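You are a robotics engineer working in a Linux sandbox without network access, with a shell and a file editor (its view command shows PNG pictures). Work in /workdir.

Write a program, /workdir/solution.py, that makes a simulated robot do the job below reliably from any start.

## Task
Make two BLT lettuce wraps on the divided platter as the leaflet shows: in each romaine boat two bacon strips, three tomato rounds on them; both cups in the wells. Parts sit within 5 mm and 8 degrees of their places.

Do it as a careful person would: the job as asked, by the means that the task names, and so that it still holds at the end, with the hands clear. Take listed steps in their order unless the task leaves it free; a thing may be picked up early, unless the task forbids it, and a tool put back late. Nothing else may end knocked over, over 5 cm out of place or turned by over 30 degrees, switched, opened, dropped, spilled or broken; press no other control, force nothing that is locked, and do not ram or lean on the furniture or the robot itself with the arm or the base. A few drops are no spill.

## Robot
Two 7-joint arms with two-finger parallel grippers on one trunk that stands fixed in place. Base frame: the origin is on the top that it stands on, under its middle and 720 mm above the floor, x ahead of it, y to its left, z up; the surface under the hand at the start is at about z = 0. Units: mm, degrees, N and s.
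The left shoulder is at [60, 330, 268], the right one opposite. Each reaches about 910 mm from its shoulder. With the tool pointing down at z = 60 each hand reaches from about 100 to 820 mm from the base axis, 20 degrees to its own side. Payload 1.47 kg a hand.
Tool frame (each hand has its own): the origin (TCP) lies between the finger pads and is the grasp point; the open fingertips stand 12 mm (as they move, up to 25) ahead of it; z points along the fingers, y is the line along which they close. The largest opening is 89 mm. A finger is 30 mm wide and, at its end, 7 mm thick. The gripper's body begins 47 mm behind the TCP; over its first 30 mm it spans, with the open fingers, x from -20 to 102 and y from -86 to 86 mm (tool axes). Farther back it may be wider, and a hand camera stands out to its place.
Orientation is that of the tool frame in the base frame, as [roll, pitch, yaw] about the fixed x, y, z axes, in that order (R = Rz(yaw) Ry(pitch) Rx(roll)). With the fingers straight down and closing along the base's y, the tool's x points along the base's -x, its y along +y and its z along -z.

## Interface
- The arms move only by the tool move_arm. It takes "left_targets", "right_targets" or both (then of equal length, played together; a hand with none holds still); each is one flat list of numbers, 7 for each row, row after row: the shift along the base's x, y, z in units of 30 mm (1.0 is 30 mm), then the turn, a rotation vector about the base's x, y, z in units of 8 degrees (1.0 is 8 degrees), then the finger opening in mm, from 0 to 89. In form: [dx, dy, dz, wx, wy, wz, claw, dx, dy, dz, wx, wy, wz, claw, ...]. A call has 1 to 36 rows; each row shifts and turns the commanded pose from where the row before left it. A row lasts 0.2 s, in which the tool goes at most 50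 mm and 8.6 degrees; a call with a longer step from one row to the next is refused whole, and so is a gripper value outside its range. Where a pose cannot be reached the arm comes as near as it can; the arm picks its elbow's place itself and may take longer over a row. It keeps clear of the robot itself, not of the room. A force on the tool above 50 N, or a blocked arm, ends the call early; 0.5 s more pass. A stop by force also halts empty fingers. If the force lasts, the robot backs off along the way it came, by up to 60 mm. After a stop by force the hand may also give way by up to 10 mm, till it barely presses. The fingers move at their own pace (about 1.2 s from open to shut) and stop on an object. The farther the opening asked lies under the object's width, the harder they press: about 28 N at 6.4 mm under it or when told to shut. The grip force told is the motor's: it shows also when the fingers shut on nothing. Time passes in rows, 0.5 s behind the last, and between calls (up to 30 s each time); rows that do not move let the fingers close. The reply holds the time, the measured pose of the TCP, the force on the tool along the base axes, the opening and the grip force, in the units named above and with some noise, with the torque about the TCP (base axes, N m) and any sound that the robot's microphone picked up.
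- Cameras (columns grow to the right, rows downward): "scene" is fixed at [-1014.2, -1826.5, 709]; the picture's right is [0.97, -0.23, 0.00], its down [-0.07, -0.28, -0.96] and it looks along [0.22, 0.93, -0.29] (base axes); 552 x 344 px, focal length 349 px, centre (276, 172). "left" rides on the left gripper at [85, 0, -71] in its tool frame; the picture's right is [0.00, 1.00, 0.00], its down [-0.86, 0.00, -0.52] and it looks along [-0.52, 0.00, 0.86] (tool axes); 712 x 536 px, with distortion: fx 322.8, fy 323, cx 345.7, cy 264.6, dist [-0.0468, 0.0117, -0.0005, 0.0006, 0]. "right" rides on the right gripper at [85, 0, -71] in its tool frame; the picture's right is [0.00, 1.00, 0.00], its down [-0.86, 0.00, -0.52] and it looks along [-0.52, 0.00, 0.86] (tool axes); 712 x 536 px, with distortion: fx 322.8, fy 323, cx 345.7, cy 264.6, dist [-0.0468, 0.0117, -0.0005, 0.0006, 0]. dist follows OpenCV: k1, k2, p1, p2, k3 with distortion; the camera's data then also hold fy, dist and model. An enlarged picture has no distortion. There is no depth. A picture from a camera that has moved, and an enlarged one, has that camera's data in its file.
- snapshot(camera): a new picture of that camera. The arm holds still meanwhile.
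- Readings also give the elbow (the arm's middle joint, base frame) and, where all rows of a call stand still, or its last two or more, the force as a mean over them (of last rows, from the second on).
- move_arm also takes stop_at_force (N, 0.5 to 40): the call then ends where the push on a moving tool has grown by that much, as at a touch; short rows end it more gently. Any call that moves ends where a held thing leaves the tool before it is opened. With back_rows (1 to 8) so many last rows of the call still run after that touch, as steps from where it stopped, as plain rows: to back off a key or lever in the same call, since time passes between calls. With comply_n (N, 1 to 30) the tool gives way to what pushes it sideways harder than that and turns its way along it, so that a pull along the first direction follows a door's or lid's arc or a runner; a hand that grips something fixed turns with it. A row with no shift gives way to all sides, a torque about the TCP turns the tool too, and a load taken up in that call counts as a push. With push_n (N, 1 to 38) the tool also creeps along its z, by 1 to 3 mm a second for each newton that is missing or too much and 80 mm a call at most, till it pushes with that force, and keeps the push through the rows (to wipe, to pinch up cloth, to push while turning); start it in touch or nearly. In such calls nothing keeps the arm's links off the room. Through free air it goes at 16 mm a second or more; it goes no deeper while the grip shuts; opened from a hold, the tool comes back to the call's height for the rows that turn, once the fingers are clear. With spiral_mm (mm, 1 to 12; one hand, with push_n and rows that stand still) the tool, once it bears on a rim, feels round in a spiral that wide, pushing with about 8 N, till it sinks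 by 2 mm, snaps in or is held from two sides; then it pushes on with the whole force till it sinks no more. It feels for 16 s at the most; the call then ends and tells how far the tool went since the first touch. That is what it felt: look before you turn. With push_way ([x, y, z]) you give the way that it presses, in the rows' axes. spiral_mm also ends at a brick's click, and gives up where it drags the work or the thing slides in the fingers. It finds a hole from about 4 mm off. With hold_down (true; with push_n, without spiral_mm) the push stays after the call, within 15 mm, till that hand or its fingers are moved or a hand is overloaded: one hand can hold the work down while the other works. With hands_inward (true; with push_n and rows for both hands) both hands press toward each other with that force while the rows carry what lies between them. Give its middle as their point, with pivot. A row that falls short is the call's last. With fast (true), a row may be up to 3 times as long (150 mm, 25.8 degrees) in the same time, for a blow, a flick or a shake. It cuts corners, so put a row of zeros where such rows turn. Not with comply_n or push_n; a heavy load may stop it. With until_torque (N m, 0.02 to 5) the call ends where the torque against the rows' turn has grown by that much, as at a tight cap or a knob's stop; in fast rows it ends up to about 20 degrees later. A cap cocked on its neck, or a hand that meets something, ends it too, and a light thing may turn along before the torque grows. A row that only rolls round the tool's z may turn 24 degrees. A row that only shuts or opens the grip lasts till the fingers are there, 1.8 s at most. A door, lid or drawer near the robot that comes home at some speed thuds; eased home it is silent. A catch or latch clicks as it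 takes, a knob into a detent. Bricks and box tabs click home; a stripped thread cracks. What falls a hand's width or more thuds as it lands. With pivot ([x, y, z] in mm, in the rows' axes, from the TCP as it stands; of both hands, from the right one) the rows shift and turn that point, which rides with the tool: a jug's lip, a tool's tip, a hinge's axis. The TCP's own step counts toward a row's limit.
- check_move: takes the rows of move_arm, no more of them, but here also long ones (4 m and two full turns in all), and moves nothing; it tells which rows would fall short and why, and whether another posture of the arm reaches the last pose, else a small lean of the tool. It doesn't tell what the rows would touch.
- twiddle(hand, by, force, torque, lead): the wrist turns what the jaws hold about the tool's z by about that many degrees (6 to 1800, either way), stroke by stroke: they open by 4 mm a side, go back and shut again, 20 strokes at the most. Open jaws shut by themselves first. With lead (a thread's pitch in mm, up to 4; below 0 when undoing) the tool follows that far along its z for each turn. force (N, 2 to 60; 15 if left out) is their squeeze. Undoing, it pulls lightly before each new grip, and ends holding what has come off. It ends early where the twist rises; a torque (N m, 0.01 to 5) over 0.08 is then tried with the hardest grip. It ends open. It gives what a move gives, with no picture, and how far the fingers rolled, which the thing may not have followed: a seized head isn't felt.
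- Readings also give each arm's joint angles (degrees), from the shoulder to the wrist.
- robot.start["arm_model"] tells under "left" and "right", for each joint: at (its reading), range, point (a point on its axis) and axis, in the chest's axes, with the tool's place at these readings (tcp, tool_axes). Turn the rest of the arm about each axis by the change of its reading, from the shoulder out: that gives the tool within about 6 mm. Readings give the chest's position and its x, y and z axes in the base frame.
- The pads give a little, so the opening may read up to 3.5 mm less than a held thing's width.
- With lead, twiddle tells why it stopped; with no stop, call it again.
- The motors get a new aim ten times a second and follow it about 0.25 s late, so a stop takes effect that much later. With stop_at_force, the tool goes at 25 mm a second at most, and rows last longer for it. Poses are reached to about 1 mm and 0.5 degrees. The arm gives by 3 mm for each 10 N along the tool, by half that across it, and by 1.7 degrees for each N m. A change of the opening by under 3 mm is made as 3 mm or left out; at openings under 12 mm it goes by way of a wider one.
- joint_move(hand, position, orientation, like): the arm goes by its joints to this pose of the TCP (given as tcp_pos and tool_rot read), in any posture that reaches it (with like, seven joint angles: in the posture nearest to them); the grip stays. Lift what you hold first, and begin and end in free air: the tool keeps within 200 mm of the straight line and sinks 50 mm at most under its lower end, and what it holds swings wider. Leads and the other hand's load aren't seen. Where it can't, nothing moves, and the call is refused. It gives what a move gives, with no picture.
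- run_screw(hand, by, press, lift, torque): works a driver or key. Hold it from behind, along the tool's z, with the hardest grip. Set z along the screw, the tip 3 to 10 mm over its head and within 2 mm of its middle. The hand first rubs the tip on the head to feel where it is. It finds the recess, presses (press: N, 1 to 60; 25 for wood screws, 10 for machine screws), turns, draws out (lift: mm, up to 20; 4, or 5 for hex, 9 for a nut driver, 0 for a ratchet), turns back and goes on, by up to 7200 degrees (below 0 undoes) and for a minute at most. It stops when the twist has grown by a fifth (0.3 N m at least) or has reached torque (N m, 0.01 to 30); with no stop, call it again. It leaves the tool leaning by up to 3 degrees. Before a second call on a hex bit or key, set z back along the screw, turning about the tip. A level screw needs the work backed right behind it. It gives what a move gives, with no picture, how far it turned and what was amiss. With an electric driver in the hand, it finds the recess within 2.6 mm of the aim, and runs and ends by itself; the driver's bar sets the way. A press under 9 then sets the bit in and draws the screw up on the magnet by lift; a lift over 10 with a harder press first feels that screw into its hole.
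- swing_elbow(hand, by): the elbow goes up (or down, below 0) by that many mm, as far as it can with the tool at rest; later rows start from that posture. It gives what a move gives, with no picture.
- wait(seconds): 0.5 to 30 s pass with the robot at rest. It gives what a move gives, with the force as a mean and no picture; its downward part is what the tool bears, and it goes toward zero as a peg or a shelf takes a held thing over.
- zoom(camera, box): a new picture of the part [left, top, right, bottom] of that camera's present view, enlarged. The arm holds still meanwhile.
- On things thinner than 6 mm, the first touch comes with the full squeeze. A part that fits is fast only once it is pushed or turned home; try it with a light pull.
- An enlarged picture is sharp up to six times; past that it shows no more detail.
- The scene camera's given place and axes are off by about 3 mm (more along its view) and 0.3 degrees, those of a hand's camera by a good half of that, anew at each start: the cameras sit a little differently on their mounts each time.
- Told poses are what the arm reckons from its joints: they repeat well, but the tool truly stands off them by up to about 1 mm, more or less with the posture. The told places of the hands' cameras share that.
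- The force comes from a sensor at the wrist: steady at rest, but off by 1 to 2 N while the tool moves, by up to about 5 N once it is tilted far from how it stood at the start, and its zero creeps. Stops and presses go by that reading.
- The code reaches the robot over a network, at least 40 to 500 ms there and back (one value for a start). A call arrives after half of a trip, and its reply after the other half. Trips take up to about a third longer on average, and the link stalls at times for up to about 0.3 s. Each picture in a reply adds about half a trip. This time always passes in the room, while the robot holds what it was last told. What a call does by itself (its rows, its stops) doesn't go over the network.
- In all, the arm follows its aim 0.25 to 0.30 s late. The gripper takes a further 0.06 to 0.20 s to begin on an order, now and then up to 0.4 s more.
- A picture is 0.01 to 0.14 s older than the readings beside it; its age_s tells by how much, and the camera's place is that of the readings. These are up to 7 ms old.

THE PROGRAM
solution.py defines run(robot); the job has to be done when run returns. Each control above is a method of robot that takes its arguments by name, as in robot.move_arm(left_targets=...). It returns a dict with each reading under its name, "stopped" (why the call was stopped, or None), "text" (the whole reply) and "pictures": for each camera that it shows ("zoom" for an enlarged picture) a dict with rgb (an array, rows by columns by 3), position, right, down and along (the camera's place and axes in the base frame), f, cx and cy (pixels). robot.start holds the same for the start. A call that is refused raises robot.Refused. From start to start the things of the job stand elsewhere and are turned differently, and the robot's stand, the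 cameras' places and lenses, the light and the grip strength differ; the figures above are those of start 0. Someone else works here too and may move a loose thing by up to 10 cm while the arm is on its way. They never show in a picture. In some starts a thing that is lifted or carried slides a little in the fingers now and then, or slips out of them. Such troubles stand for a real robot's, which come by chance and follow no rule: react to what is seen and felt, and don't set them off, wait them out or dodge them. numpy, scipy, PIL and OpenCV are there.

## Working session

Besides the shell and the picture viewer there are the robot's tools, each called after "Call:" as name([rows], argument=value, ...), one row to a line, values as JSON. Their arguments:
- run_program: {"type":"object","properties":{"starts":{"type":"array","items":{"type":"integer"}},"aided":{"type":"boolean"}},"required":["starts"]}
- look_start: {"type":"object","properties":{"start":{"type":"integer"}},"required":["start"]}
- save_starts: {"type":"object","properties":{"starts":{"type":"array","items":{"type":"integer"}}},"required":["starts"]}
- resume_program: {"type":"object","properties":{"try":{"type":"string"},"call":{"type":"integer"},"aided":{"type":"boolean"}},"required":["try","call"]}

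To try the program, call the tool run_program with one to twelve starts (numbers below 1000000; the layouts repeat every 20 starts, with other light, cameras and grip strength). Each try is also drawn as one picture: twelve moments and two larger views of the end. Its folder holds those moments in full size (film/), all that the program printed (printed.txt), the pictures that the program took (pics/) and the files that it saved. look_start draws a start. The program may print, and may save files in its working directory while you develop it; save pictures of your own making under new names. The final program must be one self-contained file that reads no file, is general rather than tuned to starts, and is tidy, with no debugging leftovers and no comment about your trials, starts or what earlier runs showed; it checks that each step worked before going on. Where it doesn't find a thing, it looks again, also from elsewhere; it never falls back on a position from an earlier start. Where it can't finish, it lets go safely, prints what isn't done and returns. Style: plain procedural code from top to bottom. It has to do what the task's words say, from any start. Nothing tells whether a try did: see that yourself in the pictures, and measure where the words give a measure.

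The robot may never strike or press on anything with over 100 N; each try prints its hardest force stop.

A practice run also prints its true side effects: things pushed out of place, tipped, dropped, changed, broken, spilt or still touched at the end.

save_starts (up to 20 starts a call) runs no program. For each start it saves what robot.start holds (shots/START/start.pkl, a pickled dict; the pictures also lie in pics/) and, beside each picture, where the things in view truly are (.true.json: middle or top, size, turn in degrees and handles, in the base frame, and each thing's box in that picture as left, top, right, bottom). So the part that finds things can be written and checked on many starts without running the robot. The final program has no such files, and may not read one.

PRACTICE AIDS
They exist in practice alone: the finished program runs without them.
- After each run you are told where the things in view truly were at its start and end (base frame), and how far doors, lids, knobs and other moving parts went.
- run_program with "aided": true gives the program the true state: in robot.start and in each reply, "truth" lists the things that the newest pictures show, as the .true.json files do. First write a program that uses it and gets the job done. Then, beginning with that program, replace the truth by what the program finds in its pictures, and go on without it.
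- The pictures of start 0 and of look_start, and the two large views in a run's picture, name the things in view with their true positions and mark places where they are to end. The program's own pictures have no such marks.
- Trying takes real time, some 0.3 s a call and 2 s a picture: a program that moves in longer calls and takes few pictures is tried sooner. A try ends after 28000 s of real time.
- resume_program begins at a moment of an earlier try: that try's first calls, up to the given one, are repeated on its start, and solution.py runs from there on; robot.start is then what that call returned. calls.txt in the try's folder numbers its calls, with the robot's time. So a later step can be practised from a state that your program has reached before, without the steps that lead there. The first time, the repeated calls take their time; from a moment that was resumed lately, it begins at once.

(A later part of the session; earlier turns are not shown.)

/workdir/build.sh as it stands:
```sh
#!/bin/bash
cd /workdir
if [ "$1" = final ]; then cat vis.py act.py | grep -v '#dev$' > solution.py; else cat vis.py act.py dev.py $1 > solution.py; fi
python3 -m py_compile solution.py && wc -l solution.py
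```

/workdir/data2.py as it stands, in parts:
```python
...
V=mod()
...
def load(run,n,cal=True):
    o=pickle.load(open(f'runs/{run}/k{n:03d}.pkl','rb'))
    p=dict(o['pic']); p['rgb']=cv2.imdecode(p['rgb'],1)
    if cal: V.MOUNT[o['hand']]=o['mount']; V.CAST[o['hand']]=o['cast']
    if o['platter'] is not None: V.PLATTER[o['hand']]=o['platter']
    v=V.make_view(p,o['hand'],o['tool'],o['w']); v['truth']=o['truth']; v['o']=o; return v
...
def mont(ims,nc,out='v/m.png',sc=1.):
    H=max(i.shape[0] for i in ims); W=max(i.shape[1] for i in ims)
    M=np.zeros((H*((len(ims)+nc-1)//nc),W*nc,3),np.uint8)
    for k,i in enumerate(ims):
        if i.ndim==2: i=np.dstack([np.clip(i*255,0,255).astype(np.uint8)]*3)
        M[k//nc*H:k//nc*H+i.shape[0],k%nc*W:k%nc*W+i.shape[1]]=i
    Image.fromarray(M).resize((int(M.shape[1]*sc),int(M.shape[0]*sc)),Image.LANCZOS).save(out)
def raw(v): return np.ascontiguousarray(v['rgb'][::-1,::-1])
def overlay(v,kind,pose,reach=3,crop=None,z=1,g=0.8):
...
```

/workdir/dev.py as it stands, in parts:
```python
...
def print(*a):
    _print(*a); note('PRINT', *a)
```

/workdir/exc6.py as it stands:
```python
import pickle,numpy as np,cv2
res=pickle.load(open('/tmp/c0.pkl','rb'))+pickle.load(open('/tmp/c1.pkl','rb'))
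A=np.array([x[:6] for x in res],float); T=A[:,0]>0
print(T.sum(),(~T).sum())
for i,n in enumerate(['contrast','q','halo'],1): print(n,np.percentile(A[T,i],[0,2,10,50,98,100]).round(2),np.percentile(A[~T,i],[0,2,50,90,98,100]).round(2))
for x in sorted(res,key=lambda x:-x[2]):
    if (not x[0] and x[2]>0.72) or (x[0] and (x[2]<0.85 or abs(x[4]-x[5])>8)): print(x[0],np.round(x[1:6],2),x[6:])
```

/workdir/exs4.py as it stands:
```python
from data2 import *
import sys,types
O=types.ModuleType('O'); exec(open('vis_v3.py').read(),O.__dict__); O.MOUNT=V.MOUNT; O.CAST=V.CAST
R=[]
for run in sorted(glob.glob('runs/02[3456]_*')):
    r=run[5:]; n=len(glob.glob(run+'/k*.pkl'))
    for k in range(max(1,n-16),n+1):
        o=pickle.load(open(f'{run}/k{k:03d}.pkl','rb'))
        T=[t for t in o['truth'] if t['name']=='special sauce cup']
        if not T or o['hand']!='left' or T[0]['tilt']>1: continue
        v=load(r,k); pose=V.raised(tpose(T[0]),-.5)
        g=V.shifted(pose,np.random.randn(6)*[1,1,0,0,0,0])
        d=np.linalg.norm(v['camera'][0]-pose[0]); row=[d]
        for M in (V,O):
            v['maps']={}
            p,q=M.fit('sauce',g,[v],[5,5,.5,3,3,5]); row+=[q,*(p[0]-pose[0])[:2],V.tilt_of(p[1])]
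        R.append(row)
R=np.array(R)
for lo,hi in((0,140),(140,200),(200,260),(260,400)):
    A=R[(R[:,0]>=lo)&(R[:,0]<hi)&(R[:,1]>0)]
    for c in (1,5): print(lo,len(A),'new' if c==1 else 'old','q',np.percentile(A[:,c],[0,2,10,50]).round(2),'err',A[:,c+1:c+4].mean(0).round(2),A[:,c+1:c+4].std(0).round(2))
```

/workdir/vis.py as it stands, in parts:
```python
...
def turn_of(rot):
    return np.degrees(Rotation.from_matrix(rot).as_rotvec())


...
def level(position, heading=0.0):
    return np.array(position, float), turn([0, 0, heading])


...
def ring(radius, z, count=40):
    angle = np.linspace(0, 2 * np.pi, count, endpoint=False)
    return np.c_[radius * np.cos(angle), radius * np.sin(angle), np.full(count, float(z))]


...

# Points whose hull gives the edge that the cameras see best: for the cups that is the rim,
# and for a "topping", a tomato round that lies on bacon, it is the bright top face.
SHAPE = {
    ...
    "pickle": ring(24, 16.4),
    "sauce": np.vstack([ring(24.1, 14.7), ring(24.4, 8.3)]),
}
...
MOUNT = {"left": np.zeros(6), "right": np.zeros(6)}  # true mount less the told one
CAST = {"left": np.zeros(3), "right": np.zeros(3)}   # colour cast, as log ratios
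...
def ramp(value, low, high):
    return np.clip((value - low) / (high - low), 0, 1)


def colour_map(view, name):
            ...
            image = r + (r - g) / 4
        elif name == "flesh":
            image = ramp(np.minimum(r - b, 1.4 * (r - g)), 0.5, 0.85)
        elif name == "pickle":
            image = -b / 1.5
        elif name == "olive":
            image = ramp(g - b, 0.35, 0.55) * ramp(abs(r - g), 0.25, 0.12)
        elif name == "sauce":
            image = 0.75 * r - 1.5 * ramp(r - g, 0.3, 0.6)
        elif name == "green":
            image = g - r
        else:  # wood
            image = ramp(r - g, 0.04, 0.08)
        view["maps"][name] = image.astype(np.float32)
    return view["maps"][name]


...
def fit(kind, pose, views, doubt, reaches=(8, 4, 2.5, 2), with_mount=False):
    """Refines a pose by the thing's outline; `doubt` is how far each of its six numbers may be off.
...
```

```bash
cd /workdir && python3 - <<'E'
s=open('vis.py').read()
s=s.replace('''            image = 0.75 * r - 1.5 * ramp(r - g, 0.3, 0.6)
''','''            image = 0.75 * (r - 3.5) * ramp(r - b, -0.1, 0.15) * ramp(r - g, 0.6, 0.3)
''')
s=s.replace('ring(24.1, 14.7), ring(24.4, 8.3)','ring(24.1, 15), ring(24.4, 8.6)')
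s=s.replace('''# Points whose hull gives the edge that the cameras see best: for the cups that is the rim,
# and for a "topping", a tomato round that lies on bacon, it is the bright top face.''','''# Points along the edge that the cameras see best: for the cups that is the inside of the rim,
# and for a "topping", a tomato round that lies on bacon, it is the bright top face.''')
open('vis.py','w').write(s)
E
(python3 exc5.py 0 & python3 exc5.py 1; wait); python3 exc6.py | head -14; python3 exs4.py | grep new
```

```text
191 2114
contrast [0.38 0.39 0.44 0.99 1.14 1.18] [0.3  0.3  0.4  0.58 0.67 0.81]
q [0.89 0.93 0.99 1.   1.   1.  ] [0.02 0.12 0.37 0.54 0.67 0.83]
halo [0. 0. 0. 0. 0. 0.] [0. 0. 0. 0. 0. 0.]
False [0.48 0.83 0.   1.77 0.  ] ('026_start138', 141, array([336., -58.,  23.]))
False [0.54 0.82 0.   7.45 0.  ] ('026_start138', 133, array([248., 174.,  23.]))
False [ 0.45  0.76  0.   13.55  0.  ] ('026_start138', 146, array([336., -59.,  23.]))
False [ 0.42  0.74  0.   11.71  0.  ] ('026_start134', 149, array([386.,  -7.,  23.]))
False [0.57 0.73 0.   4.54 0.  ] ('026_start136', 8, array([220., 152.,  23.]))
False [0.38 0.72 0.   7.27 0.  ] ('026_start137', 23, array([196., 128.,  23.]))
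False [ 0.44  0.72  0.   12.29  0.  ] ('025_start102', 127, array([390., -60.,  23.]))
False [ 0.37  0.72  0.   11.68  0.  ] ('025_start114', 123, array([382.,  -8.,  23.]))
False [ 0.53  0.72  0.   12.83  0.  ] ('025_start117', 171, array([ 336., -108.,   23.]))
0 109 new q [0.87 0.9  0.92 0.98] err [-1.09 -0.22  0.47] [0.97 0.71 0.28]
140 84 new q [0.83 0.9  0.92 0.94] err [-0.23 -0.18  0.61] [0.78 0.65 0.36]
200 22 new q [0.97 0.97 0.97 1.  ] err [-0.   -0.32  0.82] [0.71 0.69 0.48]
260 56 new q [0.96 0.97 1.   1.  ] err [-0.37 -0.32  1.2 ] [0.97 0.74 0.79]
```

```bash
cd /workdir && sed -i 's/ramp(r - b, -0.1, 0.15) \* ramp(r - g, 0.6, 0.3)/ramp(r - b, -0.1, 0.15) * ramp(np.maximum(r - g, g - b), 0.55, 0.3)/' vis.py; (python3 exc5.py 0 & python3 exc5.py 1; wait); python3 exc6.py | head -10; python3 exs4.py | grep new
```

```text
191 2347
contrast [0.38 0.39 0.44 0.99 1.14 1.18] [0.3  0.3  0.41 0.66 0.8  1.01]
q [0.89 0.92 0.99 1.   1.   1.  ] [0.02 0.12 0.35 0.5  0.58 0.73]
halo [0. 0. 0. 0. 0. 0.] [0. 0. 0. 0. 0. 0.]
False [ 0.56  0.73  0.   29.1   0.  ] ('026_start129', 21, array([ 227., -301.,   23.]))
False [ 0.35  0.72  0.   23.01  0.  ] ('025_start117', 32, array([184., 143.,  23.]))
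0 109 new q [0.88 0.9  0.92 0.97] err [-1.08 -0.22  0.46] [0.98 0.71 0.28]
140 84 new q [0.83 0.91 0.92 0.94] err [-0.22 -0.18  0.6 ] [0.78 0.65 0.37]
200 22 new q [0.97 0.97 0.97 1.  ] err [-0.   -0.32  0.81] [0.71 0.69 0.46]
260 56 new q [0.96 0.97 1.   1.  ] err [-0.37 -0.32  1.19] [0.98 0.74 0.8 ]
```

```bash
cd /workdir && ./build.sh; ls runs/026_start121 | grep -v "^k[0-9]*.pkl"; tail -5 runs/026_start121/printed.txt
```

```text
1170 solution.py
calls.txt
film
film.png
log.txt
pics
printed.txt
solution.py
boat: the boat doesn't sit in its place
tomato: the tomato isn't where it was seen
pickle: the pickle isn't between the fingers
sauce: the sauce isn't between the fingers
sauce: the sauce isn't between the fingers
```

Call:
run_program(starts=[200,203,205,206,209,210,214,215,216,219])

```text
start 200: the program ran to its end; ended at 807 s after 532 calls; force stops 0; side effects: none; picture: runs/027_start200/film.png
truly, at the start (base frame, mm): romaine boat middle [350.0, 370.0, 20.0], turned -1.0 degrees; crisp bacon strip middle [320.0, -347.0, 18.0], turned -1.0 degrees; crisp bacon strip middle [382.0, -348.0, 18.0], turned -1.0 degrees; roma tomato round middle [196.0, -389.0, 12.0], turned 50.0 degrees; roma tomato round middle [260.0, -380.0, 12.0], turned -91.0 degrees; roma tomato round middle [258.0, -452.0, 12.0], turned -91.0 degrees; romaine boat middle [326.0, 189.0, 21.0], turned -91.0 degrees; crisp bacon strip middle [317.0, -487.0, 18.0], turned -1.0 degrees; crisp bacon strip middle [379.0, -488.0, 18.0], turned -1.0 degrees; roma tomato round middle [177.0, -463.0, 12.0], turned -76.0 degrees; roma tomato round middle [192.0, -301.0, 12.0], turned 27.0 degrees; roma tomato round middle [165.0, -527.0, 12.0], turned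 79.0 degrees; special sauce cup middle [192.0, 252.0, 25.0], turned -91.0 degrees; lettuce wrap leaflet middle [562.0, -72.0, 133.0], turned -91.0 degrees; green prep board middle [294.0, 218.0, 4.0], turned -91.0 degrees; bacon rack board middle [287.0, -416.0, 8.0], turned -91.0 degrees
truly, at the end (base frame, mm): romaine boat middle [286.0, -4.0, 19.0], turned -91.0 degrees; crisp bacon strip middle [288.0, 11.0, 11.0], turned -91.0 degrees; crisp bacon strip middle [287.0, -18.0, 11.0], turned -90.0 degrees; roma tomato round middle [288.0, -196.0, 17.0], turned 30.0 degrees; roma tomato round middle [330.0, -4.0, 17.0], turned -111.0 degrees; roma tomato round middle [287.0, -3.0, 17.0], turned -122.0 degrees; romaine boat middle [285.0, -196.0, 19.0], turned -90.0 degrees; crisp bacon strip middle [288.0, -180.0, 11.0], turned -90.0 degrees; crisp bacon strip middle [288.0, -211.0, 11.0], turned -90.0 degrees; roma tomato round middle [330.0, -195.0, 17.0], turned -102.0 degrees; roma tomato round middle [246.0, -196.0, 17.0], turned -67.0 degrees; roma tomato round middle [246.0, -2.0, 17.0], turned 19.0 degrees; special sauce cup middle [232.0, -100.0, 23.0], turned -106.0 degrees; pickle cup middle [336.0, -100.0, 23.0], turned 19.0 degrees; divided platter middle [285.0, -100.0, 7.0], turned -90.0 degrees; bacon rack board middle [287.0, -416.0, 8.0], turned -91.0 degrees
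tomato: the tomato isn't where it was seen

start 203: the program ran to its end; ended at 892 s after 515 calls; force stops 0; side effects: none; picture: runs/027_start203/film.png
truly, at the start (base frame, mm): romaine boat middle [360.0, 418.0, 19.0], turned 74.0 degrees; crisp bacon strip middle [377.0, -295.0, 18.0], turned 0.0 degrees; crisp bacon strip middle [439.0, -295.0, 18.0], turned 0.0 degrees; roma tomato round middle [319.0, -271.0, 12.0], turned 171.0 degrees; roma tomato round middle [248.0, -317.0, 12.0], turned 71.0 degrees; roma tomato round middle [317.0, -401.0, 12.0], turned -90.0 degrees; romaine boat middle [384.0, 235.0, 21.0], turned -90.0 degrees; crisp bacon strip middle [377.0, -435.0, 18.0], turned 0.0 degrees; crisp bacon strip middle [439.0, -435.0, 18.0], turned 0.0 degrees; roma tomato round middle [317.0, -473.0, 12.0], turned -90.0 degrees; roma tomato round middle [241.0, -452.0, 12.0], turned -41.0 degrees; special sauce cup middle [251.0, 297.0, 25.0], turned -90.0 degrees; pickle cup middle [224.0, 176.0, 25.0], turned 149.0 degrees; lettuce wrap leaflet middle [605.0, -50.0, 133.0], turned -90.0 degrees; divided platter middle [335.0, -50.0, 7.0], turned -90.0 degrees; bacon rack board middle [345.0, -365.0, 8.0], turned -90.0 degrees
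truly, at the end (base frame, mm): romaine boat middle [336.0, 45.0, 19.0], turned -91.0 degrees; crisp bacon strip middle [339.0, 61.0, 11.0], turned -91.0 degrees; crisp bacon strip middle [339.0, -132.0, 11.0], turned 90.0 degrees; roma tomato round middle [338.0, 46.0, 17.0], turned 170.0 degrees; roma tomato round middle [338.0, -147.0, 17.0], turned 59.0 degrees; roma tomato round middle [381.0, 46.0, 17.0], turned -110.0 degrees; romaine boat middle [336.0, -147.0, 19.0], turned -90.0 degrees; crisp bacon strip middle [338.0, 30.0, 11.0], turned 89.0 degrees; crisp bacon strip middle [338.0, -161.0, 11.0], turned 91.0 degrees; roma tomato round middle [296.0, 46.0, 17.0], turned -148.0 degrees; roma tomato round middle [297.0, -146.0, 17.0], turned 146.0 degrees; roma tomato round middle [381.0, -146.0, 17.0], turned -41.0 degrees; special sauce cup middle [284.0, -50.0, 23.0], turned -115.0 degrees; pickle cup middle [387.0, -50.0, 23.0], turned 135.0 degrees; divided platter middle [335.0, -50.0, 7.0], turned -90.0 degrees; lettuce wrap leaflet middle [605.0, -50.0, 133.0], turned -90.0 degrees
boat: the boat doesn't sit in its place

start 205: the program ran to its end; ended at 864 s after 514 calls; force stops 0; side effects: none; picture: runs/027_start205/film.png
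truly, at the start (base frame, mm): romaine boat middle [411.0, 424.0, 20.0], turned 178.0 degrees; crisp bacon strip middle [377.0, -295.0, 18.0], turned 0.0 degrees; crisp bacon strip middle [439.0, -295.0, 18.0], turned 0.0 degrees; roma tomato round middle [317.0, -257.0, 12.0], turned -90.0 degrees; roma tomato round middle [317.0, -329.0, 12.0], turned -90.0 degrees; roma tomato round middle [318.0, -471.0, 12.0], turned -163.0 degrees; romaine boat middle [382.0, 237.0, 21.0], turned -90.0 degrees; crisp bacon strip middle [377.0, -435.0, 18.0], turned 0.0 degrees; crisp bacon strip middle [439.0, -435.0, 18.0], turned 0.0 degrees; roma tomato round middle [251.0, -435.0, 12.0], turned 76.0 degrees; roma tomato round middle [227.0, -238.0, 12.0], turned -107.0 degrees; roma tomato round middle [256.0, -305.0, 12.0], turned -148.0 degrees; special sauce cup middle [248.0, 298.0, 25.0], turned -90.0 degrees; pickle cup middle [208.0, 178.0, 23.0], turned -156.0 degrees; green prep board middle [350.0, 265.0, 4.0], turned -90.0 degrees; lettuce wrap leaflet middle [604.0, -86.0, 133.0], turned -91.0 degrees
truly, at the end (base frame, mm): romaine boat middle [336.0, 46.0, 19.0], turned -91.0 degrees; crisp bacon strip middle [337.0, 61.0, 11.0], turned -90.0 degrees; crisp bacon strip middle [339.0, -130.0, 11.0], turned 91.0 degrees; roma tomato round middle [381.0, 47.0, 17.0], turned -20.0 degrees; roma tomato round middle [295.0, -146.0, 17.0], turned -110.0 degrees; roma tomato round middle [337.0, 46.0, 17.0], turned 147.0 degrees; romaine boat middle [335.0, -145.0, 19.0], turned -90.0 degrees; crisp bacon strip middle [337.0, 32.0, 11.0], turned -91.0 degrees; crisp bacon strip middle [337.0, -160.0, 11.0], turned -89.0 degrees; roma tomato round middle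 [294.0, 46.0, 17.0], turned 77.0 degrees; roma tomato round middle [338.0, -145.0, 17.0], turned -122.0 degrees; roma tomato round middle [380.0, -145.0, 17.0], turned -141.0 degrees; special sauce cup middle [284.0, -49.0, 23.0], turned -106.0 degrees; pickle cup middle [387.0, -50.0, 23.0], turned -157.0 degrees; divided platter middle [335.0, -50.0, 7.0], turned -90.0 degrees; lettuce wrap leaflet middle [604.0, -86.0, 133.0], turned -91.0 degrees

start 206: the program ran to its end; ended at 635 s after 481 calls; force stops 0; side effects: none; picture: runs/027_start206/film.png
truly, at the start (base frame, mm): romaine boat middle [459.0, 278.0, 21.0], turned -74.0 degrees; crisp bacon strip middle [369.0, -396.0, 18.0], turned -1.0 degrees; crisp bacon strip middle [431.0, -397.0, 18.0], turned -1.0 degrees; roma tomato round middle [310.0, -357.0, 12.0], turned -91.0 degrees; romaine boat middle [367.0, 128.0, 21.0], turned -90.0 degrees; crisp bacon strip middle [367.0, -536.0, 18.0], turned -1.0 degrees; crisp bacon strip middle [429.0, -537.0, 18.0], turned -1.0 degrees; special sauce cup middle [234.0, 190.0, 25.0], turned -90.0 degrees; pickle cup middle [213.0, 61.0, 25.0], turned 58.0 degrees; lettuce wrap leaflet middle [604.0, -198.0, 133.0], turned -88.0 degrees; bacon rack board middle [336.0, -465.0, 8.0], turned -91.0 degrees; green prep board middle [335.0, 156.0, 4.0], turned -90.0 degrees; divided platter middle [335.0, -150.0, 7.0], turned -90.0 degrees
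truly, at the end (base frame, mm): romaine boat middle [338.0, -55.0, 19.0], turned -91.0 degrees; crisp bacon strip middle [339.0, -40.0, 11.0], turned -91.0 degrees; crisp bacon strip middle [340.0, -69.0, 11.0], turned -90.0 degrees; roma tomato round middle [296.0, -54.0, 17.0], turned -32.0 degrees; roma tomato round middle [382.0, -55.0, 17.0], turned -110.0 degrees; roma tomato round middle [341.0, -54.0, 17.0], turned -122.0 degrees; romaine boat middle [336.0, -246.0, 19.0], turned -90.0 degrees; crisp bacon strip middle [339.0, -231.0, 11.0], turned -90.0 degrees; crisp bacon strip middle [337.0, -262.0, 11.0], turned -90.0 degrees; roma tomato round middle [338.0, -246.0, 17.0], turned -104.0 degrees; roma tomato round middle [298.0, -247.0, 17.0], turned -116.0 degrees; roma tomato round middle [380.0, -246.0, 17.0], turned -101.0 degrees; special sauce cup middle [284.0, -150.0, 23.0], turned -80.0 degrees; pickle cup middle [387.0, -150.0, 23.0], turned 86.0 degrees; divided platter middle [335.0, -150.0, 7.0], turned -90.0 degrees; bacon rack board middle [336.0, -465.0, 8.0], turned -91.0 degrees
pickle: the pickle isn't between the fingers

start 209: the program ran to its end; ended at 829 s after 519 calls; force stops 0; side effects: none; picture: runs/027_start209/film.png
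truly, at the start (base frame, mm): romaine boat middle [436.0, 425.0, 20.0], turned -151.0 degrees; crisp bacon strip middle [377.0, -295.0, 18.0], turned 0.0 degrees; crisp bacon strip middle [439.0, -295.0, 18.0], turned 0.0 degrees; roma tomato round middle [317.0, -257.0, 12.0], turned -90.0 degrees; roma tomato round middle [317.0, -329.0, 12.0], turned -90.0 degrees; roma tomato round middle [220.0, -277.0, 12.0], turned -39.0 degrees; romaine boat middle [371.0, 249.0, 21.0], turned -91.0 degrees; crisp bacon strip middle [377.0, -435.0, 18.0], turned 0.0 degrees; crisp bacon strip middle [439.0, -435.0, 18.0], turned 0.0 degrees; roma tomato round middle [317.0, -473.0, 12.0], turned -90.0 degrees; roma tomato round middle [224.0, -361.0, 12.0], turned 78.0 degrees; roma tomato round middle [228.0, -436.0, 12.0], turned 58.0 degrees; pickle cup middle [235.0, 188.0, 25.0], turned -91.0 degrees; lettuce wrap leaflet middle [604.0, -85.0, 133.0], turned -90.0 degrees; divided platter middle [335.0, -50.0, 7.0], turned -90.0 degrees; green prep board middle [339.0, 277.0, 4.0], turned -91.0 degrees
truly, at the end (base frame, mm): romaine boat middle [336.0, 45.0, 19.0], turned -91.0 degrees; crisp bacon strip middle [339.0, 59.0, 11.0], turned -93.0 degrees; crisp bacon strip middle [339.0, -132.0, 11.0], turned -90.0 degrees; roma tomato round middle [381.0, 44.0, 17.0], turned -20.0 degrees; roma tomato round middle [296.0, 46.0, 17.0], turned -90.0 degrees; roma tomato round middle [338.0, -145.0, 17.0], turned -43.0 degrees; romaine boat middle [335.0, -147.0, 19.0], turned -90.0 degrees; crisp bacon strip middle [339.0, 30.0, 11.0], turned -91.0 degrees; crisp bacon strip middle [337.0, -161.0, 11.0], turned -90.0 degrees; roma tomato round middle [338.0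, 46.0, 17.0], turned -149.0 degrees; roma tomato round middle [298.0, -145.0, 17.0], turned 69.0 degrees; roma tomato round middle [380.0, -147.0, 17.0], turned 72.0 degrees; special sauce cup middle [283.0, -50.0, 23.0], turned 76.0 degrees; pickle cup middle [386.0, -50.0, 23.0], turned -139.0 degrees; divided platter middle [335.0, -50.0, 7.0], turned -90.0 degrees; lettuce wrap leaflet middle [604.0, -85.0, 133.0], turned -90.0 degrees

start 210: the program ran to its end; ended at 884 s after 546 calls; force stops 0; side effects: none; picture: runs/027_start210/film.png
truly, at the start (base frame, mm): romaine boat middle [398.0, 406.0, 20.0], turned 80.0 degrees; crisp bacon strip middle [370.0, -331.0, 18.0], turned -6.0 degrees; crisp bacon strip middle [431.0, -337.0, 18.0], turned -6.0 degrees; roma tomato round middle [314.0, -286.0, 12.0], turned -96.0 degrees; roma tomato round middle [307.0, -358.0, 12.0], turned -96.0 degrees; roma tomato round middle [299.0, -430.0, 12.0], turned -96.0 degrees; romaine boat middle [380.0, 230.0, 21.0], turned -89.0 degrees; crisp bacon strip middle [355.0, -470.0, 18.0], turned -6.0 degrees; crisp bacon strip middle [416.0, -477.0, 18.0], turned -6.0 degrees; roma tomato round middle [219.0, -477.0, 12.0], turned -167.0 degrees; roma tomato round middle [244.0, -406.0, 12.0], turned -82.0 degrees; special sauce cup middle [245.0, 289.0, 25.0], turned -89.0 degrees; pickle cup middle [202.0, 168.0, 22.0], turned -143.0 degrees; lettuce wrap leaflet middle [609.0, -57.0, 133.0], turned -92.0 degrees; divided platter middle [335.0, -50.0, 7.0], turned -90.0 degrees; green prep board middle [347.0, 258.0, 4.0], turned -89.0 degrees
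truly, at the end (base frame, mm): romaine boat middle [335.0, 46.0, 19.0], turned -91.0 degrees; crisp bacon strip middle [338.0, 61.0, 11.0], turned -91.0 degrees; crisp bacon strip middle [337.0, 32.0, 11.0], turned -90.0 degrees; roma tomato round middle [294.0, -146.0, 17.0], turned -146.0 degrees; roma tomato round middle [380.0, 45.0, 17.0], turned -98.0 degrees; roma tomato round middle [338.0, 45.0, 17.0], turned -97.0 degrees; romaine boat middle [334.0, -146.0, 19.0], turned -90.0 degrees; crisp bacon strip middle [338.0, -131.0, 11.0], turned -90.0 degrees; crisp bacon strip middle [337.0, -161.0, 11.0], turned -90.0 degrees; roma tomato round middle [296.0, 47.0, 17.0], turned 113.0 degrees; roma tomato round middle [339.0, -146.0, 17.0], turned -128.0 degrees; roma tomato round middle [381.0, -146.0, 17.0], turned -117.0 degrees; special sauce cup middle [284.0, -50.0, 23.0], turned -104.0 degrees; pickle cup middle [386.0, -50.0, 23.0], turned -169.0 degrees; divided platter middle [335.0, -50.0, 7.0], turned -90.0 degrees; lettuce wrap leaflet middle [609.0, -57.0, 133.0], turned -92.0 degrees
boat: the boat isn't between the fingers

start 214: the program ran to its end; ended at 275 s after 178 calls; force stops 0; side effects: none; picture: runs/027_start214/film.png
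truly, at the start (base frame, mm): romaine boat middle [382.0, 409.0, 21.0], turned -90.0 degrees; crisp bacon strip middle [379.0, -270.0, 18.0], turned 1.0 degrees; crisp bacon strip middle [441.0, -268.0, 18.0], turned 1.0 degrees; roma tomato round middle [319.0, -305.0, 12.0], turned -89.0 degrees; roma tomato round middle [323.0, -229.0, 12.0], turned 59.0 degrees; romaine boat middle [382.0, 287.0, 21.0], turned -90.0 degrees; crisp bacon strip middle [382.0, -410.0, 18.0], turned 1.0 degrees; crisp bacon strip middle [444.0, -408.0, 18.0], turned 1.0 degrees; roma tomato round middle [313.0, -391.0, 12.0], turned -137.0 degrees; roma tomato round middle [216.0, -414.0, 10.0], turned -149.0 degrees; roma tomato round middle [209.0, -218.0, 10.0], turned -92.0 degrees; pickle cup middle [208.0, 209.0, 23.0], turned -148.0 degrees; green prep board middle [350.0, 315.0, 4.0], turned -90.0 degrees; lettuce wrap leaflet middle [608.0, 40.0, 133.0], turned -89.0 degrees; divided platter middle [335.0, 0.0, 7.0], turned -90.0 degrees; bacon rack board middle [348.0, -340.0, 8.0], turned -89.0 degrees
truly, at the end (base frame, mm): romaine boat middle [382.0, 409.0, 21.0], turned -90.0 degrees; crisp bacon strip middle [379.0, -270.0, 18.0], turned 1.0 degrees; crisp bacon strip middle [441.0, -268.0, 18.0], turned 1.0 degrees; roma tomato round middle [237.0, -295.0, 12.0], turned 76.0 degrees; roma tomato round middle [319.0, -305.0, 12.0], turned -89.0 degrees; roma tomato round middle [323.0, -229.0, 12.0], turned 59.0 degrees; romaine boat middle [376.0, 241.0, 21.0], turned -125.0 degrees; crisp bacon strip middle [382.0, -410.0, 18.0], turned 1.0 degrees; crisp bacon strip middle [444.0, -408.0, 18.0], turned 1.0 degrees; roma tomato round middle [313.0, -391.0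, 12.0], turned -137.0 degrees; roma tomato round middle [216.0, -414.0, 10.0], turned -149.0 degrees; roma tomato round middle [209.0, -218.0, 10.0], turned -92.0 degrees; special sauce cup middle [206.0, 306.0, 23.0], turned -103.0 degrees; pickle cup middle [207.0, 209.0, 23.0], turned -148.0 degrees; green prep board middle [350.0, 315.0, 4.0], turned -90.0 degrees; bacon rack board middle [348.0, -340.0, 8.0], turned -89.0 degrees
boat: the fingers have no proper hold on the boat
boat: the fingers have no proper hold on the boat
boat: the fingers have no proper hold on the boat
boat: the fingers have no proper hold on the boat
boat: the fingers have no proper hold on the boat
boat: a finger met the boat or its neighbour
boat: the fingers have no proper hold on the boat
boat: a finger met the boat or its neighbour
boat: the fingers have no proper hold on the boat
giving up: too many setbacks with the boat
not done: 2 of 2 places for boat
not done: 4 of 4 places for bacon
not done: 6 of 6 places for tomato
not done: 1 of 1 places for pickle
not done: 1 of 1 places for sauce

start 215: the program ran to its end; ended at 651 s after 356 calls; force stops 0; side effects: none; picture: runs/027_start215/film.png
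truly, at the start (base frame, mm): romaine boat middle [382.0, 459.0, 21.0], turned -90.0 degrees; crisp bacon strip middle [373.0, -195.0, 18.0], turned -2.0 degrees; crisp bacon strip middle [435.0, -197.0, 18.0], turned -2.0 degrees; roma tomato round middle [238.0, -361.0, 12.0], turned 150.0 degrees; roma tomato round middle [230.0, -133.0, 12.0], turned -4.0 degrees; roma tomato round middle [309.0, -299.0, 12.0], turned -92.0 degrees; romaine boat middle [382.0, 337.0, 21.0], turned -90.0 degrees; crisp bacon strip middle [368.0, -335.0, 18.0], turned -2.0 degrees; crisp bacon strip middle [430.0, -337.0, 18.0], turned -2.0 degrees; roma tomato round middle [307.0, -371.0, 12.0], turned -92.0 degrees; roma tomato round middle [246.0, -188.0, 12.0], turned -92.0 degrees; roma tomato round middle [203.0, -281.0, 10.0], turned 136.0 degrees; green prep board middle [350.0, 365.0, 4.0], turned -90.0 degrees; lettuce wrap leaflet middle [605.0, 50.0, 133.0], turned -90.0 degrees; divided platter middle [335.0, 50.0, 7.0], turned -90.0 degrees; bacon rack board middle [339.0, -264.0, 8.0], turned -92.0 degrees
truly, at the end (base frame, mm): romaine boat middle [337.0, 146.0, 19.0], turned -90.0 degrees; crisp bacon strip middle [339.0, 161.0, 11.0], turned -90.0 degrees; crisp bacon strip middle [338.0, 132.0, 11.0], turned -91.0 degrees; roma tomato round middle [238.0, -361.0, 12.0], turned 150.0 degrees; roma tomato round middle [230.0, -133.0, 12.0], turned -4.0 degrees; roma tomato round middle [309.0, -299.0, 12.0], turned -92.0 degrees; romaine boat middle [334.0, -46.0, 19.0], turned -90.0 degrees; crisp bacon strip middle [338.0, -31.0, 11.0], turned -90.0 degrees; crisp bacon strip middle [430.0, -337.0, 18.0], turned -2.0 degrees; roma tomato round middle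 [307.0, -371.0, 12.0], turned -92.0 degrees; roma tomato round middle [246.0, -188.0, 12.0], turned -92.0 degrees; roma tomato round middle [202.0, -281.0, 10.0], turned 136.0 degrees; special sauce cup middle [248.0, 398.0, 25.0], turned -90.0 degrees; pickle cup middle [221.0, 263.0, 25.0], turned -31.0 degrees; bacon rack board middle [339.0, -264.0, 8.0], turned -92.0 degrees; green prep board middle [350.0, 365.0, 4.0], turned -90.0 degrees
bacon: the fingers have no proper hold on the bacon
bacon: the fingers have no proper hold on the bacon
bacon: the bacon isn't between the fingers
bacon: the bacon isn't between the fingers
bacon: the fingers have no proper hold on the bacon
bacon: the fingers have no proper hold on the bacon
bacon: the fingers have no proper hold on the bacon
bacon: the fingers have no proper hold on the bacon
bacon: the fingers have no proper hold on the bacon
giving up: too many setbacks with the bacon
not done: 1 of 4 places for bacon
not done: 6 of 6 places for tomato
not done: 1 of 1 places for pickle
not done: 1 of 1 places for sauce

start 216: the program ran to its end; ended at 1050 s after 590 calls; force stops 0; side effects: none; picture: runs/027_start216/film.png
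truly, at the start (base frame, mm): romaine boat middle [396.0, 391.0, 21.0], turned 46.0 degrees; crisp bacon strip middle [377.0, -295.0, 18.0], turned 0.0 degrees; crisp bacon strip middle [439.0, -295.0, 18.0], turned 0.0 degrees; roma tomato round middle [288.0, -267.0, 12.0], turned 174.0 degrees; roma tomato round middle [317.0, -329.0, 12.0], turned -90.0 degrees; roma tomato round middle [317.0, -401.0, 12.0], turned -90.0 degrees; romaine boat middle [423.0, 220.0, 21.0], turned -89.0 degrees; crisp bacon strip middle [377.0, -435.0, 18.0], turned 0.0 degrees; crisp bacon strip middle [439.0, -435.0, 18.0], turned 0.0 degrees; special sauce cup middle [248.0, 298.0, 25.0], turned -90.0 degrees; pickle cup middle [221.0, 153.0, 25.0], turned -93.0 degrees; lettuce wrap leaflet middle [611.0, -108.0, 133.0], turned -90.0 degrees; divided platter middle [335.0, -50.0, 7.0], turned -90.0 degrees; green prep board middle [350.0, 265.0, 4.0], turned -90.0 degrees; bacon rack board middle [345.0, -365.0, 8.0], turned -90.0 degrees
truly, at the end (base frame, mm): romaine boat middle [334.0, 45.0, 19.0], turned -91.0 degrees; crisp bacon strip middle [337.0, 59.0, 11.0], turned -90.0 degrees; crisp bacon strip middle [338.0, -133.0, 11.0], turned 90.0 degrees; roma tomato round middle [337.0, 47.0, 17.0], turned 172.0 degrees; roma tomato round middle [380.0, -147.0, 17.0], turned -89.0 degrees; roma tomato round middle [380.0, 45.0, 17.0], turned -90.0 degrees; romaine boat middle [334.0, -147.0, 19.0], turned -91.0 degrees; crisp bacon strip middle [337.0, 30.0, 11.0], turned 90.0 degrees; crisp bacon strip middle [338.0, -161.0, 11.0], turned 90.0 degrees; roma tomato round middle [295.0, 45.0, 17.0], turned -46.0 degrees; roma tomato round middle [295.0, -146.0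, 17.0], turned -121.0 degrees; roma tomato round middle [337.0, -146.0, 17.0], turned -79.0 degrees; special sauce cup middle [284.0, -50.0, 23.0], turned -160.0 degrees; pickle cup middle [386.0, -50.0, 23.0], turned -57.0 degrees; divided platter middle [335.0, -50.0, 7.0], turned -90.0 degrees; lettuce wrap leaflet middle [611.0, -108.0, 133.0], turned -90.0 degrees
boat: the boat isn't between the fingers
boat: the boat isn't between the fingers
boat: the boat isn't between the fingers
pickle: the pickle isn't between the fingers
sauce: the sauce isn't between the fingers

start 219: the program ran to its end; ended at 670 s after 501 calls; force stops 0; side effects: none; picture: runs/027_start219/film.png
truly, at the start (base frame, mm): romaine boat middle [285.0, 367.0, 20.0], turned -36.0 degrees; crisp bacon strip middle [364.0, -354.0, 18.0], turned -1.0 degrees; crisp bacon strip middle [426.0, -355.0, 18.0], turned -1.0 degrees; roma tomato round middle [288.0, -321.0, 12.0], turned -84.0 degrees; roma tomato round middle [281.0, -397.0, 12.0], turned -66.0 degrees; roma tomato round middle [303.0, -459.0, 12.0], turned -91.0 degrees; romaine boat middle [382.0, 187.0, 21.0], turned -90.0 degrees; crisp bacon strip middle [362.0, -494.0, 18.0], turned -1.0 degrees; crisp bacon strip middle [424.0, -495.0, 18.0], turned -1.0 degrees; roma tomato round middle [206.0, -524.0, 12.0], turned 162.0 degrees; roma tomato round middle [208.0, -312.0, 12.0], turned 20.0 degrees; roma tomato round middle [213.0, -455.0, 12.0], turned -37.0 degrees; special sauce cup middle [228.0, 210.0, 25.0], turned 10.0 degrees; pickle cup middle [218.0, 89.0, 25.0], turned 1.0 degrees; lettuce wrap leaflet middle [610.0, -58.0, 133.0], turned -92.0 degrees; green prep board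 middle [350.0, 215.0, 4.0], turned -90.0 degrees
truly, at the end (base frame, mm): romaine boat middle [336.0, -5.0, 19.0], turned -91.0 degrees; crisp bacon strip middle [338.0, -20.0, 11.0], turned -91.0 degrees; crisp bacon strip middle [338.0, 10.0, 11.0], turned -91.0 degrees; roma tomato round middle [296.0, -5.0, 17.0], turned -82.0 degrees; roma tomato round middle [338.0, -6.0, 17.0], turned -67.0 degrees; roma tomato round middle [381.0, -5.0, 17.0], turned -111.0 degrees; romaine boat middle [334.0, -197.0, 19.0], turned -91.0 degrees; crisp bacon strip middle [338.0, -212.0, 11.0], turned -90.0 degrees; crisp bacon strip middle [338.0, -182.0, 11.0], turned -91.0 degrees; roma tomato round middle [380.0, -196.0, 17.0], turned 80.0 degrees; roma tomato round middle [295.0, -196.0, 17.0], turned 79.0 degrees; roma tomato round middle [338.0, -196.0, 17.0], turned -57.0 degrees; special sauce cup middle [283.0, -100.0, 23.0], turned -20.0 degrees; pickle cup middle [386.0, -100.0, 23.0], turned -70.0 degrees; divided platter middle [335.0, -100.0, 7.0], turned -90.0 degrees; bacon rack board middle [331.0, -423.0, 8.0], turned -91.0 degrees
```

```bash
cd /workdir; grep -E "grip|PRINT|PICK|measured|ground" runs/027_start214/log.txt | cut -c1-110 | head -60
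```

```text
  41.0 #8 PICK boat [381.6 290.4 21.1] h0 t3 180.06
  44.4 #9 measured boat [382.7 290.1 22.4] h-1 t7 0.91
  46.5 #10 measured boat [382.8 290.0 22.3] h-1 t6 0.91
  54.3 #10 grip boat 76.50 76.00 0.10
  55.7 #10 grip boat 76.50 76.00 0.70
  57.2 #10 grip boat 76.50 76.00 0.50
  57.2 #10 PRINT boat: the fingers have no proper hold on the boat
  68.4 #12 PICK boat [384.9 279.6 21.0] h-10 t4 169.56
  71.8 #13 measured boat [385.7 279.0 22.9] h-11 t9 0.89
  73.9 #14 measured boat [385.7 278.9 22.5] h-11 t8 0.85
  82.0 #14 grip boat 76.50 76.00 0.10
  83.5 #14 grip boat 76.50 76.00 0.10
  85.0 #14 grip boat 76.50 76.00 0.10
  85.0 #14 PRINT boat: the fingers have no proper hold on the boat
  96.3 #16 PICK boat [385.5 268.4 20.9] h-20 t5 159.87
  99.7 #17 measured boat [386.0 268.0 23.0] h-21 t10 0.85
 101.6 #18 measured boat [386.0 267.9 22.8] h-21 t9 0.83
 109.7 #18 grip boat 76.00 76.00 0.30
 111.2 #18 grip boat 76.00 76.00 0.50
 112.6 #18 grip boat 76.00 76.00 0.00
 112.6 #18 PRINT boat: the fingers have no proper hold on the boat
 123.9 #20 PICK boat [384.9 262.7 20.9] h-25 t4 155.38
 127.1 #21 measured boat [385.0 262.4 22.3] h-25 t9 0.84
 129.1 #22 measured boat [385.1 262.1 22.2] h-25 t8 0.80
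 137.0 #22 grip boat 75.50 75.20 0.10
 138.4 #22 grip boat 75.50 75.20 0.40
 139.9 #22 grip boat 75.50 75.20 0.60
 139.9 #22 PRINT boat: the fingers have no proper hold on the boat
 151.1 #24 PICK boat [384.2 254.9 20.9] h-31 t1 149.23
 154.5 #25 measured boat [384.2 254.7 22.6] h-31 t7 0.83
 156.6 #26 measured boat [384.2 254.5 22.5] h-31 t7 0.85
 164.3 #26 grip boat 75.50 75.20 0.00
 165.8 #26 grip boat 75.50 75.20 0.30
 167.2 #26 grip boat 75.50 75.20 0.20
 167.2 #26 PRINT boat: the fingers have no proper hold on the boat
 179.4 #28 PICK boat [380.6 250.4 20.9] h-33 t4 147.41
 182.8 #29 measured boat [380.5 250.2 22.0] h-33 t8 0.85
 184.9 #30 measured boat [380.6 250.0 22.4] h-33 t8 0.84
 190.4 #30 PRINT boat: a finger met the boat or its neighbour
 198.0 #32 PICK boat [381.7 250.6 20.9] h-33 t4 147.38
 205.0 #33 measured boat [381.6 250.4 22.7] h-33 t9 0.84
 206.9 #34 measured boat [381.5 250.5 22.2] h-33 t8 0.79
 215.0 #34 grip boat 75.50 75.20 0.30
 216.5 #34 grip boat 75.50 75.20 0.00
 217.9 #34 grip boat 75.50 75.20 0.70
 217.9 #34 PRINT boat: the fingers have no proper hold on the boat
 229.2 #36 PICK boat [376.6 250.2 20.9] h-30 t2 149.70
 233.6 #37 measured boat [376.5 249.8 21.3] h-31 t7 0.85
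 235.7 #38 measured boat [376.4 249.8 21.6] h-31 t7 0.84
 240.1 #38 PRINT boat: a finger met the boat or its neighbour
 247.1 #40 PICK boat [377.4 250.9 20.9] h-30 t2 149.52
 250.6 #41 measured boat [377.2 250.7 21.6] h-31 t7 0.84
 252.7 #42 measured boat [377.2 250.4 21.9] h-31 t6 0.83
 260.6 #42 grip boat 75.50 75.20 0.00
 262.0 #42 grip boat 75.50 75.20 0.30
 263.5 #42 grip boat 75.50 75.20 0.40
 263.5 #42 PRINT boat: the fingers have no proper hold on the boat
 269.5 #42 PRINT giving up: too many setbacks with the boat
 274.9 #42 PRINT not done: 2 of 2 places for boat
 274.9 #42 PRINT not done: 4 of 4 places for bacon
```

```bash
cd /workdir && grep -E "grip|PRINT|PICK|ground|held|slip" runs/027_start215/log.txt | cut -c1-110 | head -110
```

```text
  56.1 #8 PICK boat [381.2 338.4 21.0] h0 t2 180.04
  74.2 #10 grip boat 76.50 78.70 4.70
  74.2 #11 held boat [56.4 0.1 14.7] [-0.4 -4.3] 0.77 4.70
  81.0 #12 held boat [56.4 -0.2 17.1] [1.4 -3.3] 0.79 4.40
  85.3 #13 held boat [56.4 -0.3 17.7] [2.7 -3.0] 0.83 4.20
 101.9 #15 PICK boat [380.9 460.2 20.8] h-0 t0 179.80
 123.9 #17 grip boat 76.50 78.40 5.80
 123.9 #18 held boat [55.9 -0.2 15.1] [-1.5 -2.4] 0.69 5.80
 130.9 #19 held boat [55.9 -0.4 17.6] [0.9 -1.4] 0.79 3.50
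 135.3 #20 held boat [55.8 -0.4 17.8] [1.3 -1.7] 0.82 3.90
 157.2 #23 PICK bacon [372.2 -194.9 15.3] h87 t5 267.05
 172.2 #25 ground 15.9 True
 176.7 #25 grip bacon 26.00 26.70 1.50
 176.7 #26 held bacon [-1.0 -0.4 23.5] [0.1 -0.8] 1.00 1.50
 183.2 #27 held bacon [-1.0 0.5 23.6] [0.6 -1.3] 0.93 2.30
 186.9 #28 held bacon [-1.0 0.2 23.6] [0.4 -1.0] 0.96 1.60
 201.9 #30 PICK bacon [436.0 -196.7 15.1] h88 t1 267.99
 217.1 #32 ground 16.1 True
 221.8 #32 grip bacon 26.00 26.70 1.90
 221.8 #33 held bacon [-1.1 -0.0 23.5] [1.1 -0.7] 0.96 1.90
 228.3 #34 held bacon [-1.1 0.4 24.1] [0.0 -0.9] 0.96 1.90
 232.0 #35 held bacon [-1.3 0.6 24.3] [0.9 -1.0] 0.99 1.90
 247.7 #37 PICK bacon [366.4 -335.9 15.1] h88 t2 268.22
 267.0 #39 ground 16.0 True
 271.7 #39 grip bacon 26.00 26.70 2.00
 271.7 #40 held bacon [-0.5 -0.2 23.6] [-0.9 0.0] 0.99 2.00
 278.2 #41 held bacon [-0.4 0.6 24.4] [0.3 0.1] 0.87 1.20
 281.8 #42 held bacon [-0.7 0.6 24.6] [1.0 -0.5] 0.97 1.90
 295.9 #44 PICK bacon [429.7 -338.1 15.3] h88 t4 267.72
 310.7 #46 ground 16.2 False
 317.3 #46 grip bacon 26.00 26.00 0.00
 319.1 #46 grip bacon 26.00 26.00 0.00
 320.9 #46 grip bacon 26.00 26.00 0.00
 320.9 #46 PRINT bacon: the fingers have no proper hold on the bacon
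 335.9 #48 PICK bacon [429.6 -337.6 16.1] h88 t3 267.53
 355.0 #50 ground 16.0 True
 359.8 #50 grip bacon 26.00 25.70 0.00
 361.5 #50 grip bacon 26.00 25.70 0.00
 363.3 #50 grip bacon 26.00 25.70 0.00
 363.3 #50 PRINT bacon: the fingers have no proper hold on the bacon
 378.1 #52 PICK bacon [429.5 -337.5 15.8] h87 t2 267.28
 393.0 #54 ground 15.9 True
 397.8 #54 grip bacon 25.75 26.00 0.00
 399.6 #54 grip bacon 25.75 26.00 0.00
 401.4 #54 grip bacon 25.75 26.00 0.20
 401.4 #55 held bacon [-0.2 -0.6 23.6] [0.4 -0.1] 1.00 0.20
 407.8 #56 held bacon [-0.3 -0.6 23.4] [-0.7 -0.1] 0.12 0.10
 410.3 #57 held bacon [-0.2 -0.7 24.0] [-1.9 0.1] 0.05 0.00
 412.6 #57 PRINT bacon: the bacon isn't between the fingers
 419.3 #59 PICK bacon [429.2 -338.6 15.0] h88 t4 267.58
 433.9 #61 ground 16.0 True
 438.5 #61 grip bacon 25.50 25.10 0.20
 438.5 #62 held bacon [0.0 0.3 23.5] [0.9 0.5] 1.00 0.20
 445.0 #63 held bacon [0.0 0.4 23.5] [0.6 0.5] 0.13 0.10
 447.5 #64 held bacon [0.0 0.3 23.5] [0.9 0.5] 0.00 0.00
 449.8 #64 PRINT bacon: the bacon isn't between the fingers
 456.3 #66 PICK bacon [429.1 -338.7 15.0] h87 t4 267.40
 470.9 #68 ground 16.1 True
 475.6 #68 grip bacon 25.50 25.10 0.10
 477.4 #68 grip bacon 25.50 25.10 0.00
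 479.1 #68 grip bacon 25.50 25.10 0.00
 479.1 #68 PRINT bacon: the fingers have no proper hold on the bacon
 494.2 #70 PICK bacon [429.4 -337.3 15.8] h87 t3 267.28
 513.3 #72 ground 16.0 True
 517.9 #72 grip bacon 25.50 26.00 0.00
 519.7 #72 grip bacon 25.50 26.00 0.00
 521.5 #72 grip bacon 25.50 26.00 0.00
 521.5 #72 PRINT bacon: the fingers have no proper hold on the bacon
 535.8 #74 PICK bacon [429.3 -337.5 15.9] h87 t2 267.50
 550.4 #76 ground 16.1 True
 555.0 #76 grip bacon 25.50 25.10 0.10
 556.8 #76 grip bacon 25.50 25.10 0.00
 558.6 #76 grip bacon 25.50 25.10 0.00
 558.6 #76 PRINT bacon: the fingers have no proper hold on the bacon
 573.2 #78 PICK bacon [429.2 -337.7 15.8] h87 t3 267.27
 587.9 #80 ground 16.1 True
 592.7 #80 grip bacon 25.50 25.10 0.10
 594.4 #80 grip bacon 25.50 25.10 0.00
 596.2 #80 grip bacon 25.50 25.10 0.10
 596.2 #80 PRINT bacon: the fingers have no proper hold on the bacon
 610.5 #82 PICK bacon [429.4 -337.5 16.1] h87 t4 267.27
 628.2 #84 ground 16.2 True
 633.0 #84 grip bacon 25.50 26.00 0.10
 634.8 #84 grip bacon 25.50 26.00 0.00
 636.5 #84 grip bacon 25.50 26.00 0.00
 636.5 #84 PRINT bacon: the fingers have no proper hold on the bacon
 643.1 #84 PRINT giving up: too many setbacks with the bacon
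 650.4 #84 PRINT not done: 1 of 4 places for bacon
 650.4 #84 PRINT not done: 6 of 6 places for tomato
 650.4 #84 PRINT not done: 1 of 1 places for pickle
 650.4 #84 PRINT not done: 1 of 1 places for sauce
```

```bash
cd /workdir && cat > exs7.py <<'E'
from data2 import *
r='027_start214'
vs=[load(r,k) for k in (8,9,10,12,14,18)]
pose=V.level([382,287,21],0)
ims=[overlay(v,'boat',pose,3) for v in vs[:3]]+[raw(v) for v in vs[3:]]
mont(ims,3,sc=0.75)
p,q=V.fit('boat',pose,vs[:3],[10,10,6,10,10,8]); print(p[0],V.turn_of(p[1]),q, V.MOUNT['left'],V.CAST['left'])
E
python3 exs7.py; head -12 runs/027_start214/log.txt | cut -c1-140; awk '$0 ~ /t=3(0[5-9]|1[0-9])|  3(0[5-9]|1[0-9])\./' runs/027_start215/calls.txt | head; sed -n 1,3p runs/027_start215/calls.txt | cut -c1-200
```

```text
[382.75285934 289.97337966  22.24327262] [-6.12444094  0.03838716 -0.53057307] 0.8936170212765957 [ 0.44672902  0.15267594  1.96270932 -0.02400839  0.15395884  0.04728881] [ 0.05904603  0.         -0.02617574]
  10.5 #1 platter [333.7 -2.2 6.0] h0 t0 1.00
  21.1 #4 calibrated right [333.9 -0.0 7.0] h0 t0 1.00 [-1.1 0.2 -0.2 -0.0 -0.1 -0.0]
  37.4 #7 calibrated left [334.6 1.3 7.0] h-0 t0 1.00 [0.4 0.2 2.0 -0.0 0.2 0.0]
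  41.0 #8   seen boat [381.1 411.9 21.0] h-1 t2 0.82 False
  41.0 #8   seen boat [381.6 290.4 21.1] h0 t3 0.88 False
  41.0 #8 PICK boat [381.6 290.4 21.1] h0 t3 180.06
  44.4 #9 measured boat [382.7 290.1 22.4] h-1 t7 0.91
  46.5 #10 measured boat [382.8 290.0 22.3] h-1 t6 0.91
  54.3 #10 grip boat 76.50 76.00 0.10
  55.7 #10 grip boat 76.50 76.00 0.70
  57.2 #10 grip boat 76.50 76.00 0.50
  57.2 #10 PRINT boat: the fingers have no proper hold on the boat
1 5.5 s move_arm
2 11.1 s move_arm
3 11.6 s snapshot
```

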